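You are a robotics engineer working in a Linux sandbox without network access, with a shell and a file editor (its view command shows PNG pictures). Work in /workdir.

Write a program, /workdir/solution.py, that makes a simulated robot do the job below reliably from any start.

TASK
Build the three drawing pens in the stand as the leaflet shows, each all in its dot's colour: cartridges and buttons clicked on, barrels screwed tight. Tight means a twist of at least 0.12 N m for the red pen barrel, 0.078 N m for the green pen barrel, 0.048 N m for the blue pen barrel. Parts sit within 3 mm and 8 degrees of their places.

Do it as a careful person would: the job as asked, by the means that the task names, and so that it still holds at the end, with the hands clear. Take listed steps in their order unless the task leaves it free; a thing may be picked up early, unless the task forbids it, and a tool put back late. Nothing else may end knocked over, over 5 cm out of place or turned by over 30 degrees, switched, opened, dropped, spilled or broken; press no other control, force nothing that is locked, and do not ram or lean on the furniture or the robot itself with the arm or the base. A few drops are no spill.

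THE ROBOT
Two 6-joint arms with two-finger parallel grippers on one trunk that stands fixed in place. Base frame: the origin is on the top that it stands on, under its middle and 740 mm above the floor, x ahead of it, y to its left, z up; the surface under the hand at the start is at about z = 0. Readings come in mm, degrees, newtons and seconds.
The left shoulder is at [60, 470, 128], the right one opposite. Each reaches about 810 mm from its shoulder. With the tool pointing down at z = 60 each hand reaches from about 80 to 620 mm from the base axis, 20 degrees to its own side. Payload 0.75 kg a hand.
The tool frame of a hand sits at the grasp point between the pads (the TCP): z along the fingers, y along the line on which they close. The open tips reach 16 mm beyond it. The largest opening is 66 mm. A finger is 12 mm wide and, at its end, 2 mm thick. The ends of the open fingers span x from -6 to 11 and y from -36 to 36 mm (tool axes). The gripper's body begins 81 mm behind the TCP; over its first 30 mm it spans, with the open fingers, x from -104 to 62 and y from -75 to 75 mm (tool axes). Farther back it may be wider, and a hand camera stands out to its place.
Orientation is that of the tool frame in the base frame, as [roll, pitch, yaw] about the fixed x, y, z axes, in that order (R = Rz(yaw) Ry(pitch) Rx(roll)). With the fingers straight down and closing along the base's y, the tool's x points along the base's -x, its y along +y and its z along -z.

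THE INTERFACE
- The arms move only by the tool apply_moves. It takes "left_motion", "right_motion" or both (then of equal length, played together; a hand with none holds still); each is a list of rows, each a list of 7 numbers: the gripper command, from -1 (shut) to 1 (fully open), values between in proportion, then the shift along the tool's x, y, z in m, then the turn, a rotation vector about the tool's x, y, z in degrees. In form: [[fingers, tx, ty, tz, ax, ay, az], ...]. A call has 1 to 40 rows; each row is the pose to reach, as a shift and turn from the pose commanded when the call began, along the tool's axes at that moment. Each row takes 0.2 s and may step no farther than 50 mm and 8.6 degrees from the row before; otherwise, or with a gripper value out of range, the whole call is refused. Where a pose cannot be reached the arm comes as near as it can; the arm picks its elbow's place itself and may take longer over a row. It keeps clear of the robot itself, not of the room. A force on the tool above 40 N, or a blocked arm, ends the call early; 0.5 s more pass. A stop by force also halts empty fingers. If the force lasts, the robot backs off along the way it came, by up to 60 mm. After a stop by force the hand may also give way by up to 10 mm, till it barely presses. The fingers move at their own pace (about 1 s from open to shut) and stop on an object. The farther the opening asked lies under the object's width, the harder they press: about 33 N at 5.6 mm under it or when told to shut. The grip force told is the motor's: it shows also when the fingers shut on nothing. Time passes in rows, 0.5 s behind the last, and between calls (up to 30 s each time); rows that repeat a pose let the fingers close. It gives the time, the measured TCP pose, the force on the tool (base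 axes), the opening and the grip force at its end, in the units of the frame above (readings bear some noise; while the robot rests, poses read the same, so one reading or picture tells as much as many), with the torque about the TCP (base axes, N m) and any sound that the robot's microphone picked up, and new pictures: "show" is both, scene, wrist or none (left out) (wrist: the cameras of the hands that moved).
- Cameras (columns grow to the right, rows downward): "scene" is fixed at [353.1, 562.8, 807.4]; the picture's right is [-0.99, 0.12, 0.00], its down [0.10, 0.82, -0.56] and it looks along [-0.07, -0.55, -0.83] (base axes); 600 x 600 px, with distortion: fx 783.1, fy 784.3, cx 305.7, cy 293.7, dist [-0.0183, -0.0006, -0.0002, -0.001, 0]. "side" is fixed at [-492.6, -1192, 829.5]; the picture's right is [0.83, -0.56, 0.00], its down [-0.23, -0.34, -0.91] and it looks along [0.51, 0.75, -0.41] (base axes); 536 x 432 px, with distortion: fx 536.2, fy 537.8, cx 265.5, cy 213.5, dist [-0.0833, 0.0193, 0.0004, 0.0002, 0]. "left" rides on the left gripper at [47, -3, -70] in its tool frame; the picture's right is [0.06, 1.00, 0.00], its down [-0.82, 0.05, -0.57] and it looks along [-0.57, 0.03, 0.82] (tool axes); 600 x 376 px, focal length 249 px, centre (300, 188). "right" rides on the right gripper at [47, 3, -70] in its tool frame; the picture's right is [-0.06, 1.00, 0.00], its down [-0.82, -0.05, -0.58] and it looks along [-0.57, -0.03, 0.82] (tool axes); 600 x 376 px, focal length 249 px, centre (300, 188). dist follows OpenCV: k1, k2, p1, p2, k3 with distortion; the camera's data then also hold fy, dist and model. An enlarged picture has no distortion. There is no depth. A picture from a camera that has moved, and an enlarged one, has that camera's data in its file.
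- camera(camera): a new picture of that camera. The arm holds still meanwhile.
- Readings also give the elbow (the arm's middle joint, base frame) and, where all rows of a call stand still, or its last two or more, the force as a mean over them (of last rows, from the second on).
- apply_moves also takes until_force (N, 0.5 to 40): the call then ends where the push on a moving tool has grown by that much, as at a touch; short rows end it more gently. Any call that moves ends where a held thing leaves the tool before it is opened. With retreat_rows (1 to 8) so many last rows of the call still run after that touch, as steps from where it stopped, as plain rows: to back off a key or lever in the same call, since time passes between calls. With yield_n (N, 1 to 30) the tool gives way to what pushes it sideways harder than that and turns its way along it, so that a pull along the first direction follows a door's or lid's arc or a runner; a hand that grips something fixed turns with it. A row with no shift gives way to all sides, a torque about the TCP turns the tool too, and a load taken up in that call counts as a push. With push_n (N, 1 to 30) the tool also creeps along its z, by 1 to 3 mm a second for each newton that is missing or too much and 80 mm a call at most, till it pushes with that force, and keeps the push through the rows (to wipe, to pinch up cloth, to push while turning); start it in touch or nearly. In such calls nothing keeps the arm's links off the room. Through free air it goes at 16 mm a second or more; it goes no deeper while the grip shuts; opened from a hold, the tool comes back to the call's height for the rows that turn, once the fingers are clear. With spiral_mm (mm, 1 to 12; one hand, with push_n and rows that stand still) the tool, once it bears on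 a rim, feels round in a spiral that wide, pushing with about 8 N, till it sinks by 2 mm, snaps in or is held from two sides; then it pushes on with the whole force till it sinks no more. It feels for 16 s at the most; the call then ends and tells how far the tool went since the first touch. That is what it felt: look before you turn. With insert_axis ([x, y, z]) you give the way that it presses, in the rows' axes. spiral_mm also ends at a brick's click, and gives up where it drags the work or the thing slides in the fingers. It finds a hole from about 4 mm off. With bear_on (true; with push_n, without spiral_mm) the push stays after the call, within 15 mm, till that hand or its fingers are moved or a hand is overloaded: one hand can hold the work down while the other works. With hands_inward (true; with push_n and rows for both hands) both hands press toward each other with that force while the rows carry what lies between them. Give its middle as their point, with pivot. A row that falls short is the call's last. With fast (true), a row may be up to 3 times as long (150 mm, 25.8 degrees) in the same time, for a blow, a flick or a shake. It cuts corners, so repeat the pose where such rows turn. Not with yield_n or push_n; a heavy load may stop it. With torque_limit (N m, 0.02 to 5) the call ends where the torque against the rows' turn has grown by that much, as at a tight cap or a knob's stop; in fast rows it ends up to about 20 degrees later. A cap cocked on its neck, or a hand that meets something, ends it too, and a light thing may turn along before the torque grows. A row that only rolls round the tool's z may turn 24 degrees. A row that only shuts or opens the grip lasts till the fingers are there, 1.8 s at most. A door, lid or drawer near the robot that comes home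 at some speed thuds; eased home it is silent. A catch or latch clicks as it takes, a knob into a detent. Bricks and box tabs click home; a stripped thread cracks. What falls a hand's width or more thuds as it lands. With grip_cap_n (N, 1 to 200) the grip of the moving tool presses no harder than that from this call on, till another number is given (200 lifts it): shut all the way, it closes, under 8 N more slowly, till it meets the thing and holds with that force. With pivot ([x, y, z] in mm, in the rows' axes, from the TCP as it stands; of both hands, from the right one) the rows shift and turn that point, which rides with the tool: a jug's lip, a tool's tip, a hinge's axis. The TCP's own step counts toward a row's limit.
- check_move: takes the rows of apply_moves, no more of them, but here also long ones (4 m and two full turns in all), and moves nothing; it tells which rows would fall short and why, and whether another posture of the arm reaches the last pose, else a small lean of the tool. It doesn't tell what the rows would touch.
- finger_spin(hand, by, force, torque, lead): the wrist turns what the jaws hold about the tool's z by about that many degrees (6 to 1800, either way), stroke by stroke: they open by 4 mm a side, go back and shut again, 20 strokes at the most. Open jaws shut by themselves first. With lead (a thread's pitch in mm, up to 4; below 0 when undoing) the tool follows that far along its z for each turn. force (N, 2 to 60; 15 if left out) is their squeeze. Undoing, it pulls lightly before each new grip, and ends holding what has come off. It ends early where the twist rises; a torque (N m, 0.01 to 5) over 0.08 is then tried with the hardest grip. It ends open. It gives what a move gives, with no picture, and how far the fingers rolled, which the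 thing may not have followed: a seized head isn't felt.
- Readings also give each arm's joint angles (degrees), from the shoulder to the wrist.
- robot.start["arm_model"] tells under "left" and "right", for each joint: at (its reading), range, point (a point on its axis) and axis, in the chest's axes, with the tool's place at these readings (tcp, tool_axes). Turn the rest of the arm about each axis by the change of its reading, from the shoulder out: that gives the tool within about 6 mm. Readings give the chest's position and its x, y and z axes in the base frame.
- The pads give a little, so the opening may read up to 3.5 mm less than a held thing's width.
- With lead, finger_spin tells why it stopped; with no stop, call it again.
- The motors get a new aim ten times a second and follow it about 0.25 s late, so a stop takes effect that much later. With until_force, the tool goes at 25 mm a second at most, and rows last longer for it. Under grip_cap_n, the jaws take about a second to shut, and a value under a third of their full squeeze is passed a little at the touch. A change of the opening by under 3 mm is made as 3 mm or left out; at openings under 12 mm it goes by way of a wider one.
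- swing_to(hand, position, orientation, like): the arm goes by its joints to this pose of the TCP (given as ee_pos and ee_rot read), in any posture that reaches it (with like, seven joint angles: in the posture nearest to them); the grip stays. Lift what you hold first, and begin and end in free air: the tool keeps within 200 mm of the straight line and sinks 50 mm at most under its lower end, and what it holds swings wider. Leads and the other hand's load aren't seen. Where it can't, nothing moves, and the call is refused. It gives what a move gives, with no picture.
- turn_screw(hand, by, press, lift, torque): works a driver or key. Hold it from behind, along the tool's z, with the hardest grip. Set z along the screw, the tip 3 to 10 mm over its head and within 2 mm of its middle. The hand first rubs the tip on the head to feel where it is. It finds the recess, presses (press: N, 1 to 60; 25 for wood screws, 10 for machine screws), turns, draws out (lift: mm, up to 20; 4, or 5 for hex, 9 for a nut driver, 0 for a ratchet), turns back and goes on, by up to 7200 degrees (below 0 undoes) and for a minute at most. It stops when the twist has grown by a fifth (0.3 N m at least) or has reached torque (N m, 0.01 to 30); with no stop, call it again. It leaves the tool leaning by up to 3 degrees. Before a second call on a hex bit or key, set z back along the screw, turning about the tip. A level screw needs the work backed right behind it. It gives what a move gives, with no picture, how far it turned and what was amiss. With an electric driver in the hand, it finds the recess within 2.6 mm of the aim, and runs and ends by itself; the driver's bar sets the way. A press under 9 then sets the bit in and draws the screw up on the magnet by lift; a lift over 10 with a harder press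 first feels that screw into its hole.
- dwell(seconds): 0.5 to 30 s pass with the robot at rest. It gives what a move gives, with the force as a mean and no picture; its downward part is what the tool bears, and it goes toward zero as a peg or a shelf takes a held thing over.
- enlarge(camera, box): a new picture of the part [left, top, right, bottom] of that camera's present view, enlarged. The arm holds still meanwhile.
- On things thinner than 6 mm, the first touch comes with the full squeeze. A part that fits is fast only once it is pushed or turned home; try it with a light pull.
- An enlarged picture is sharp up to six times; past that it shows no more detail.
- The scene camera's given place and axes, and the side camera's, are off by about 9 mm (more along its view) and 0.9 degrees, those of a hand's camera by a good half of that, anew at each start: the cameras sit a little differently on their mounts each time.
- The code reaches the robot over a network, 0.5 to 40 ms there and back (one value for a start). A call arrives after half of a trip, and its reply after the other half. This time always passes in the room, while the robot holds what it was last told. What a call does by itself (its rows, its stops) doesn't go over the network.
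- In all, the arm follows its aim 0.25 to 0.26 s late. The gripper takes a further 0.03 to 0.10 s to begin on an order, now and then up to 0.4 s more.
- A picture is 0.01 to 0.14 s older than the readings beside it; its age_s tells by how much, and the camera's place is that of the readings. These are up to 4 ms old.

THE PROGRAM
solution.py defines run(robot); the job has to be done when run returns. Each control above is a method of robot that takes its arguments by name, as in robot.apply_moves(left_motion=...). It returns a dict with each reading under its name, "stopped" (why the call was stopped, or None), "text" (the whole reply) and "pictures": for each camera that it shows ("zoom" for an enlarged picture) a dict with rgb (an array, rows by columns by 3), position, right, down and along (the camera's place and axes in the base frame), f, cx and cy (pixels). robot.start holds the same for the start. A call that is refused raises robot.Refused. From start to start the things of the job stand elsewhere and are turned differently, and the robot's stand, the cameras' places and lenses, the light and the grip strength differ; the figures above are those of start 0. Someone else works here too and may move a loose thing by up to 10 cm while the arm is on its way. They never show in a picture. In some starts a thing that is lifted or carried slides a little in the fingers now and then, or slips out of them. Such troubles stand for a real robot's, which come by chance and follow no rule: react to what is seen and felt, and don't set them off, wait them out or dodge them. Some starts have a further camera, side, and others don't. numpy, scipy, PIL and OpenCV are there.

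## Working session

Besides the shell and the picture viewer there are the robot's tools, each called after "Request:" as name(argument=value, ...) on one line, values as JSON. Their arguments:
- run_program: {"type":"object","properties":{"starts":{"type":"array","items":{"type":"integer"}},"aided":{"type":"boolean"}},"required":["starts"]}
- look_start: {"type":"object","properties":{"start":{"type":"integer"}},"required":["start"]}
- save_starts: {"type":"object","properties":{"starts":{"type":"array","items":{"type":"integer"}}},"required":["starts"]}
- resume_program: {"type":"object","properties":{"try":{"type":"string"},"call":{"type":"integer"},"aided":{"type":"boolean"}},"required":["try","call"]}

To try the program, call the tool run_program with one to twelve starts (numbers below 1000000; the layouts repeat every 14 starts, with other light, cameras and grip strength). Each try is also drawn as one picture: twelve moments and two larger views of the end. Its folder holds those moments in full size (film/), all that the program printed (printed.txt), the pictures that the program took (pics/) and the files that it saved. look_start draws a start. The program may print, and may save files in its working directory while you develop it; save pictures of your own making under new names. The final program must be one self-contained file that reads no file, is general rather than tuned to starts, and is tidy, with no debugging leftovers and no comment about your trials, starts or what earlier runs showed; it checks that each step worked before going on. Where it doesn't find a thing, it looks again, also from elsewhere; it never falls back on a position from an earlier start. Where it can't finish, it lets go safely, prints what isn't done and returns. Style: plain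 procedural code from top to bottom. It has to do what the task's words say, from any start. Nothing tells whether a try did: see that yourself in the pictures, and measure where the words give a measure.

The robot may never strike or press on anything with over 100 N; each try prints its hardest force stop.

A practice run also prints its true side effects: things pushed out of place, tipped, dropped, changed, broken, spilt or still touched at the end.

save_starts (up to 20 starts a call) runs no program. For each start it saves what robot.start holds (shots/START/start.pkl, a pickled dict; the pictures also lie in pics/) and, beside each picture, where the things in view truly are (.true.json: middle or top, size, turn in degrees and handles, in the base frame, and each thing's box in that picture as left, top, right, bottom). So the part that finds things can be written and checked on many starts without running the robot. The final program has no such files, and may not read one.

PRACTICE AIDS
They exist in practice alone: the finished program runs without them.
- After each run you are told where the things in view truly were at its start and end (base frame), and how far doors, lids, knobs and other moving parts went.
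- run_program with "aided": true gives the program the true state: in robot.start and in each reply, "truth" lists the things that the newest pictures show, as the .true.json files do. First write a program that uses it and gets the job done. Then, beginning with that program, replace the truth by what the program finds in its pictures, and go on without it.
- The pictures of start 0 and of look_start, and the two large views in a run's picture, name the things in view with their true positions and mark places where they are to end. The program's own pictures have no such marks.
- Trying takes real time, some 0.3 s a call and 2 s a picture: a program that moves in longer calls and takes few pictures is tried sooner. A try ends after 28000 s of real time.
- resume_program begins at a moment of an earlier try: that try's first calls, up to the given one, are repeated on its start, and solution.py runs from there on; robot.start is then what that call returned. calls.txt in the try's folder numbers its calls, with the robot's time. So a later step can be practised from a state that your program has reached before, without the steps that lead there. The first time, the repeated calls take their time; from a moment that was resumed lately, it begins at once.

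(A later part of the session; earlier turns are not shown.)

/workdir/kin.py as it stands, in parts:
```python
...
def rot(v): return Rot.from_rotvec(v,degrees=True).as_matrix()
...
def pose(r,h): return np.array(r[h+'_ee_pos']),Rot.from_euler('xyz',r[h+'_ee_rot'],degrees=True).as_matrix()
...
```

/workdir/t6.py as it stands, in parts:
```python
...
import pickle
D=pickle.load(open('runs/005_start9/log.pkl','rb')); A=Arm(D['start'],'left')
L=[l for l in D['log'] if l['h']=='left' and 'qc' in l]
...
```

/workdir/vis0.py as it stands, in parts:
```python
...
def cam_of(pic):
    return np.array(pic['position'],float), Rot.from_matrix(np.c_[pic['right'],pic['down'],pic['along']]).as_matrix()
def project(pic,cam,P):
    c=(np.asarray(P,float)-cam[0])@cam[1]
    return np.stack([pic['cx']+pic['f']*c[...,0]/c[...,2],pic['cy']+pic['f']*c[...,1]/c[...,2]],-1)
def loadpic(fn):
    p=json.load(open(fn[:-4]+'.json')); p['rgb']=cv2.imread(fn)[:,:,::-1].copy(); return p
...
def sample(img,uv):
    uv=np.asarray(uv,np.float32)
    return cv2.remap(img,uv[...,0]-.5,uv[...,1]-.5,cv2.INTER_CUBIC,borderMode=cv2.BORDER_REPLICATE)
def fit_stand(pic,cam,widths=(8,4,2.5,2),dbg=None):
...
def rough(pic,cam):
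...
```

View /workdir/v/a.png

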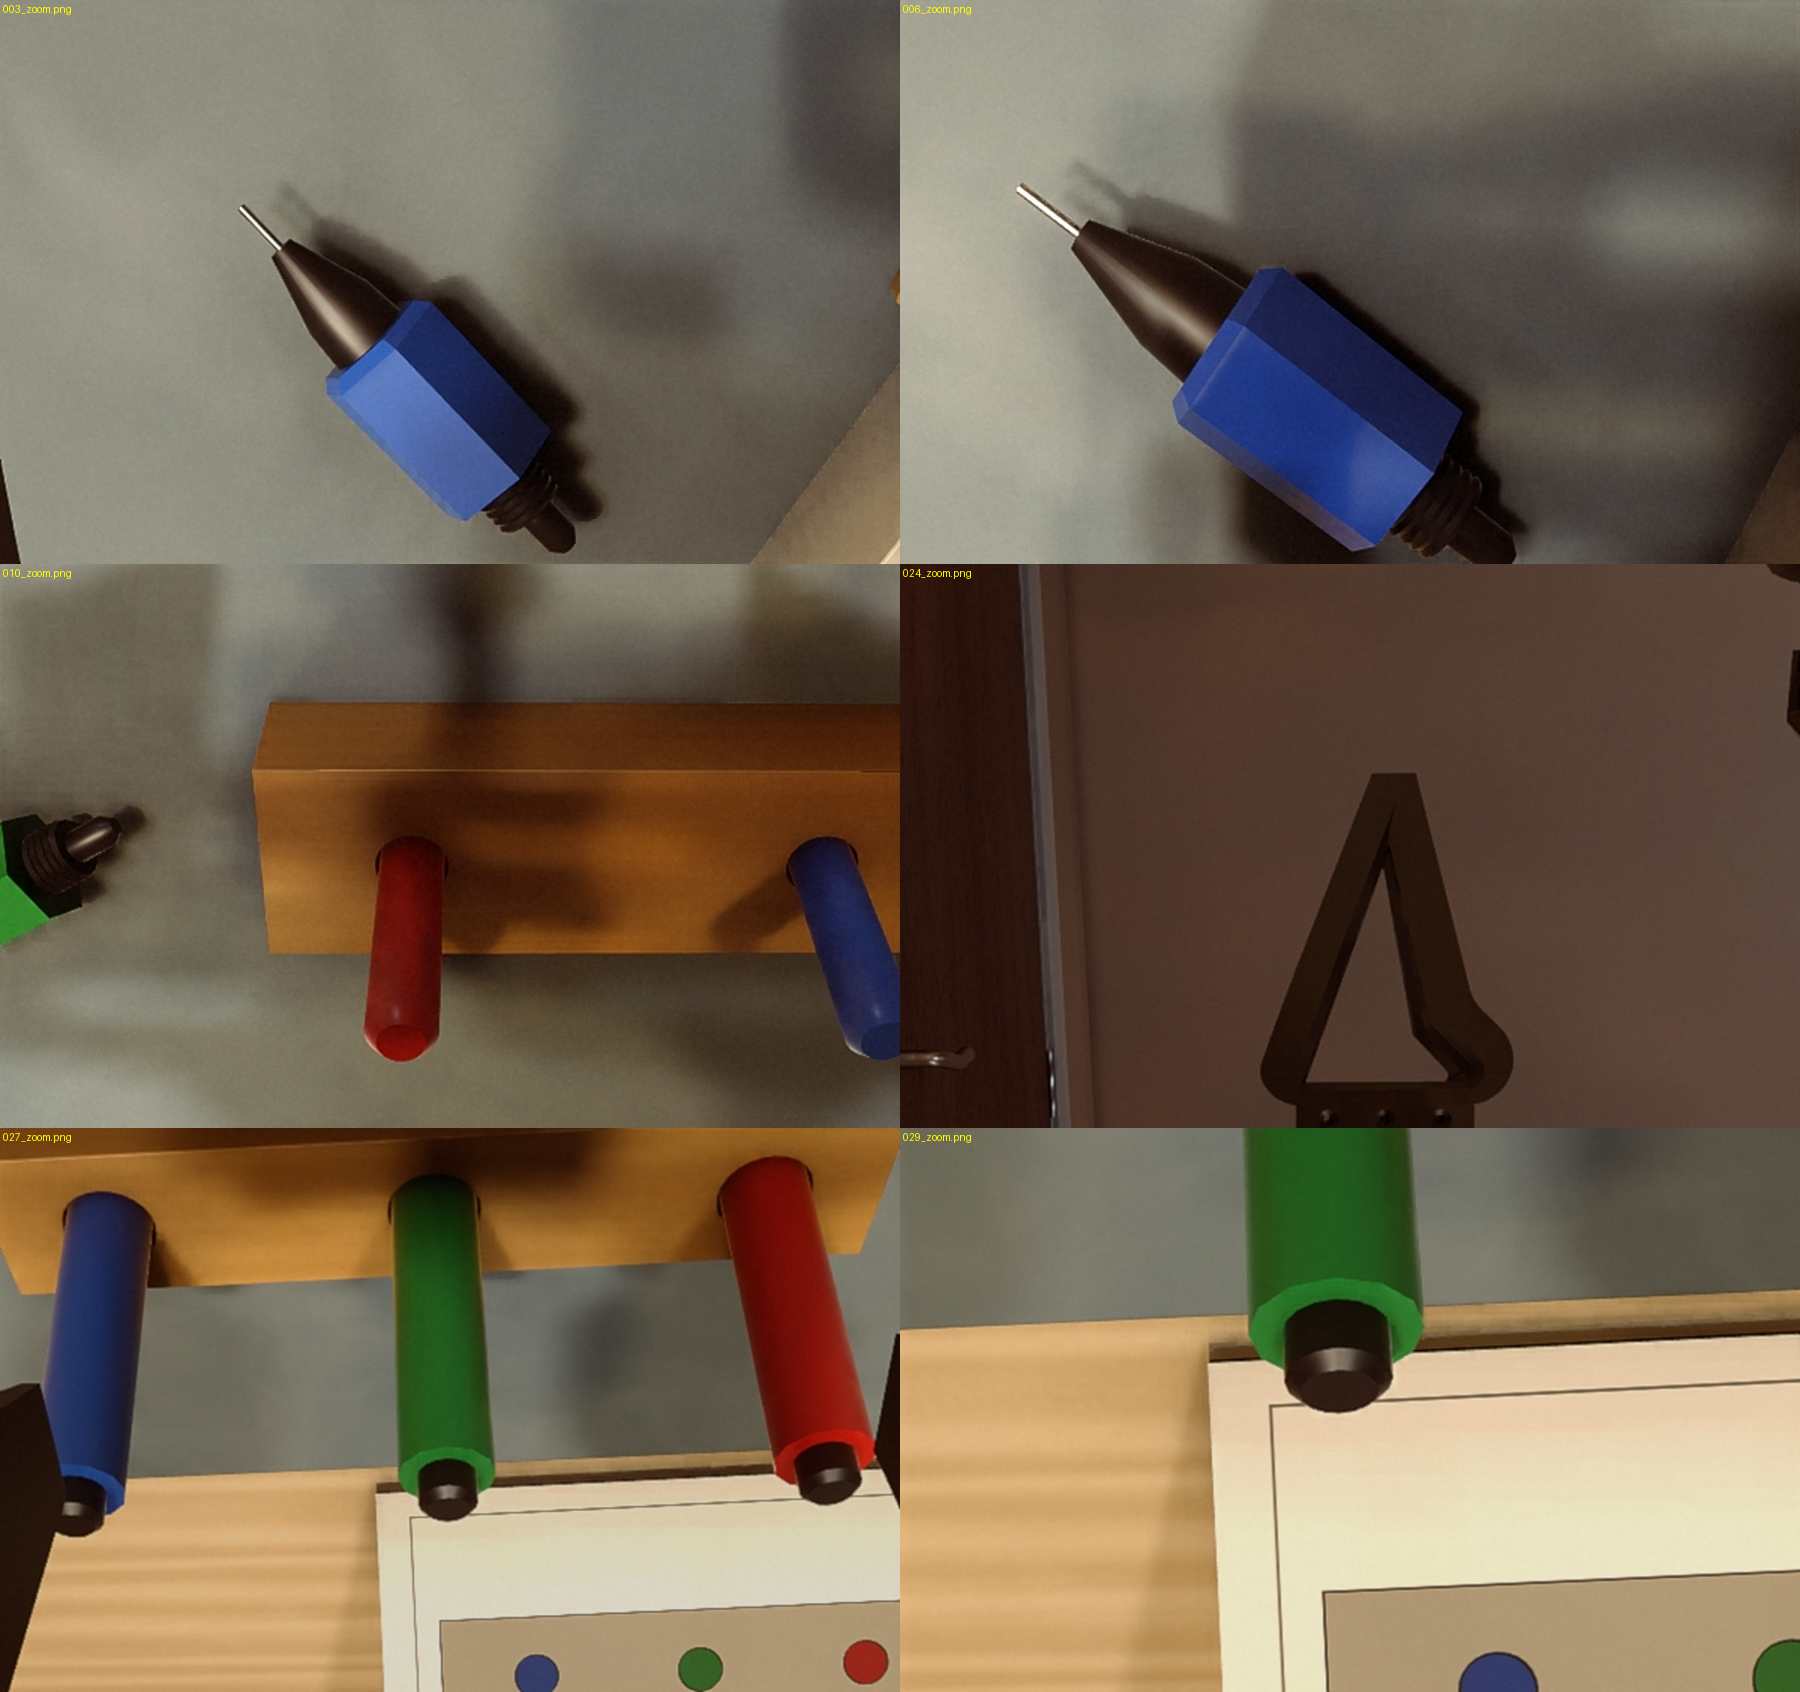

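View /workdir/v/b.png

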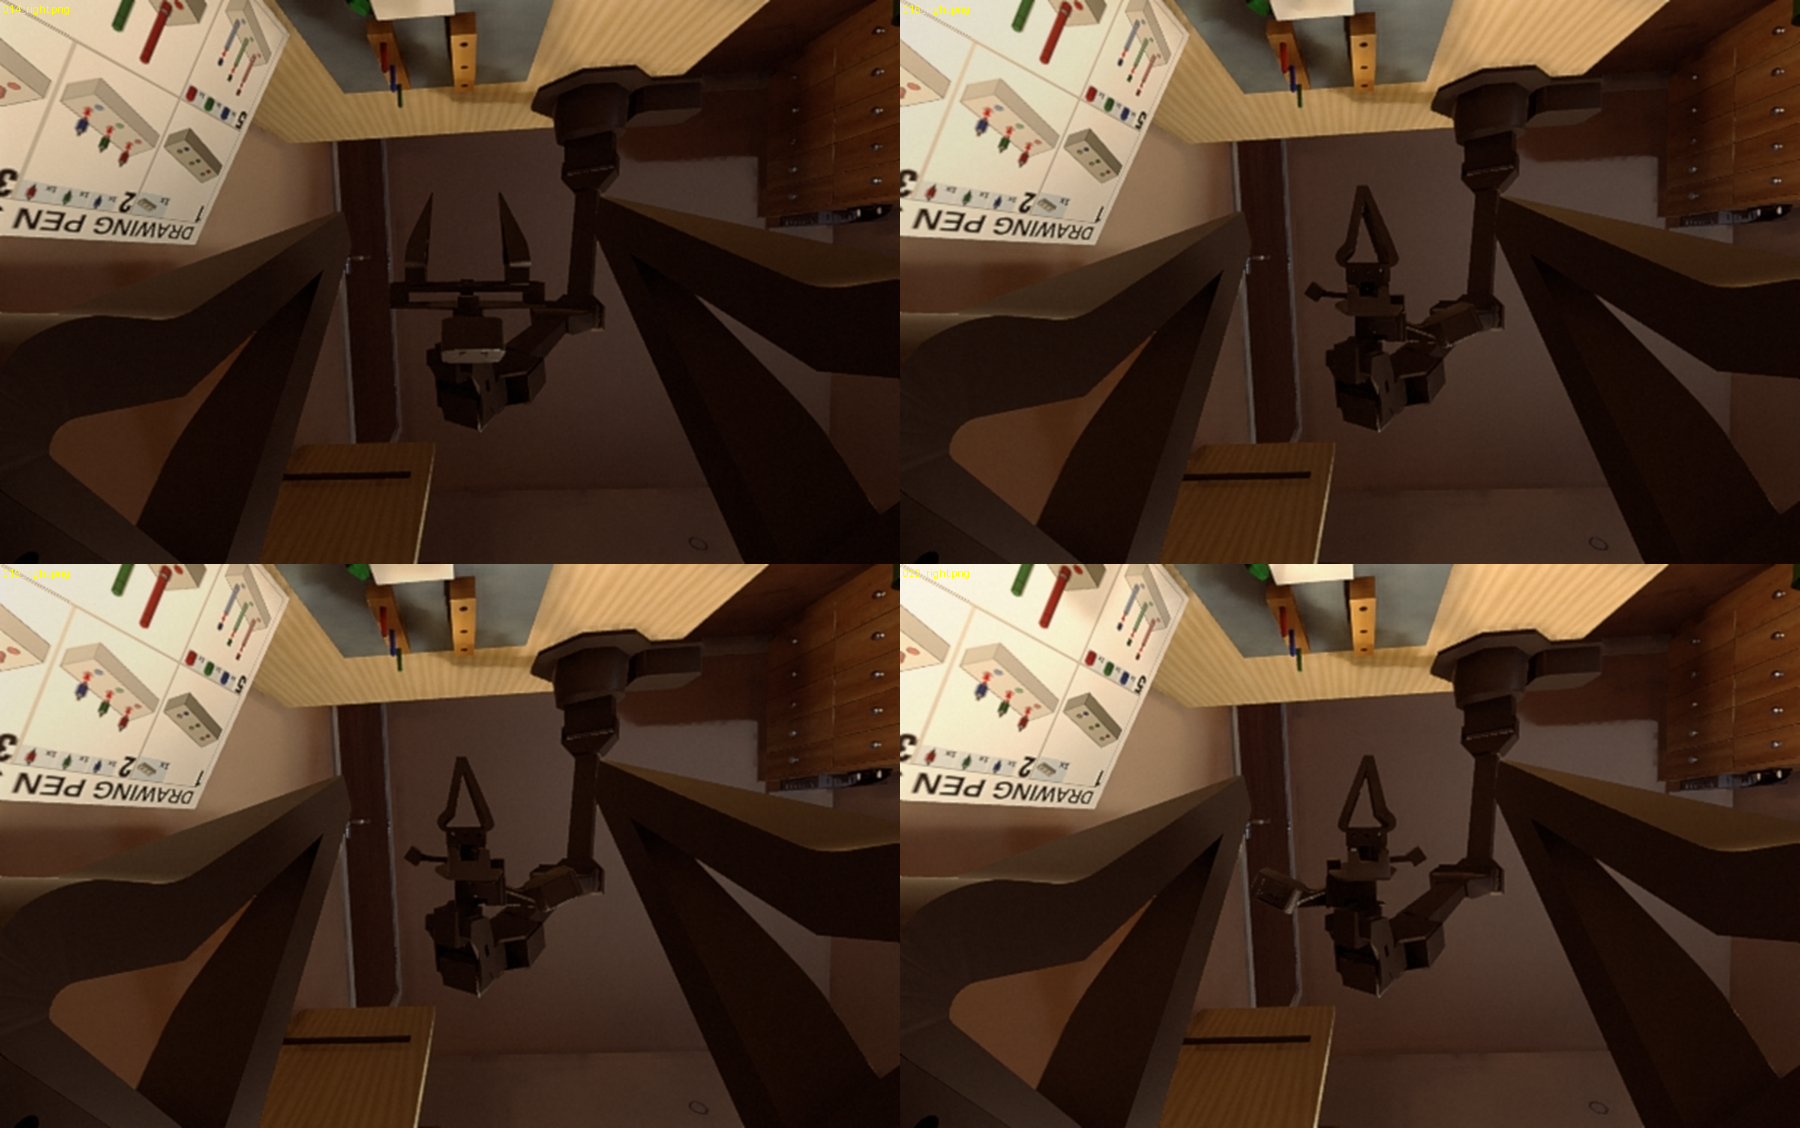

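```bash
cd /workdir; cat > t7.py <<'EOF'
from vis0 import *
D=pickle.load(open('runs/005_start9/log.pkl','rb'))
def grid(pic,cam,O,a,b,ra,rb,s,step,gain=1):
    U,V=np.meshgrid(np.arange(*ra,1/s),np.arange(*rb,1/s))
    im=sample(pic['rgb'],project(pic,cam,O+U[...,None]*a+V[...,None]*b))
    im=(255*(im/255.)**(1/gain)).astype(np.uint8)
    o=im.copy()
    for u in range(ra[0],ra[1],step): x=int((u-ra[0])*s); cv2.line(o,(x,0),(x,9999),(0,255,255)); cv2.putText(im,str(u),(x+1,10),0,.35,(255,255,0)); cv2.putText(o,str(u),(x+1,10),0,.35,(255,255,0))
    for v in range(rb[0],rb[1],step): y=int((v-rb[0])*s); cv2.line(o,(0,y),(9999,y),(0,255,255)); cv2.putText(im,str(v),(0,y+10),0,.35,(255,255,0));cv2.putText(o,str(v),(0,y+10),0,.35,(255,255,0))
    return cv2.addWeighted(im,.7,o,.3,0)
P='runs/005_start9/pics/'
L=[l for l in D['log'] if l['h']=='left' and 'qc' in l]
ims=[]
for n,k,ax in ((14,3,1),(22,6,0)):
    pic=loadpic(P+f'{n:03d}_right.png'); p,R=pose(L[k]['r'],'left')
    ims.append(grid(pic,cam_of(pic),p,R[:,ax],R[:,2],(-120,120),(-240,40),2.5,20,2))
# nib
Z=[l for l in D['log'] if 'zoom' in l]
C=np.array([345,40,0.]); z=Z[0]; c0=cam_of(z['full']); c0=(c0[0]-C+[8,3,-5],rot([1.5,1.7,-1.7])@c0[1])
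c1=rough(z['full'],c0); c2,e=fit_stand(z['full'],c1 or c0,(14,8,4,2,2)); print((np.abs(e)<.5).sum(),c2[0]-c0[0])
a=np.array([np.cos(np.radians(252)),np.sin(np.radians(252)),0])
for yaw in (162,):
    a=np.array([np.cos(np.radians(yaw)),np.sin(np.radians(yaw)),0])
    nib=grid(z['zoom'],c2,np.array([256,78,19.5])-C,a,np.cross([0,0,1],a),(-36,36),(-16,16),1200/72,2,1.5)
im=np.vstack([np.hstack(ims),nib[:,:1200]])
cv2.imwrite('v/a.png',im[:,:,::-1])
EOF
python3 t7.py
```

```text
198 [0.65 6.33 2.53]
```

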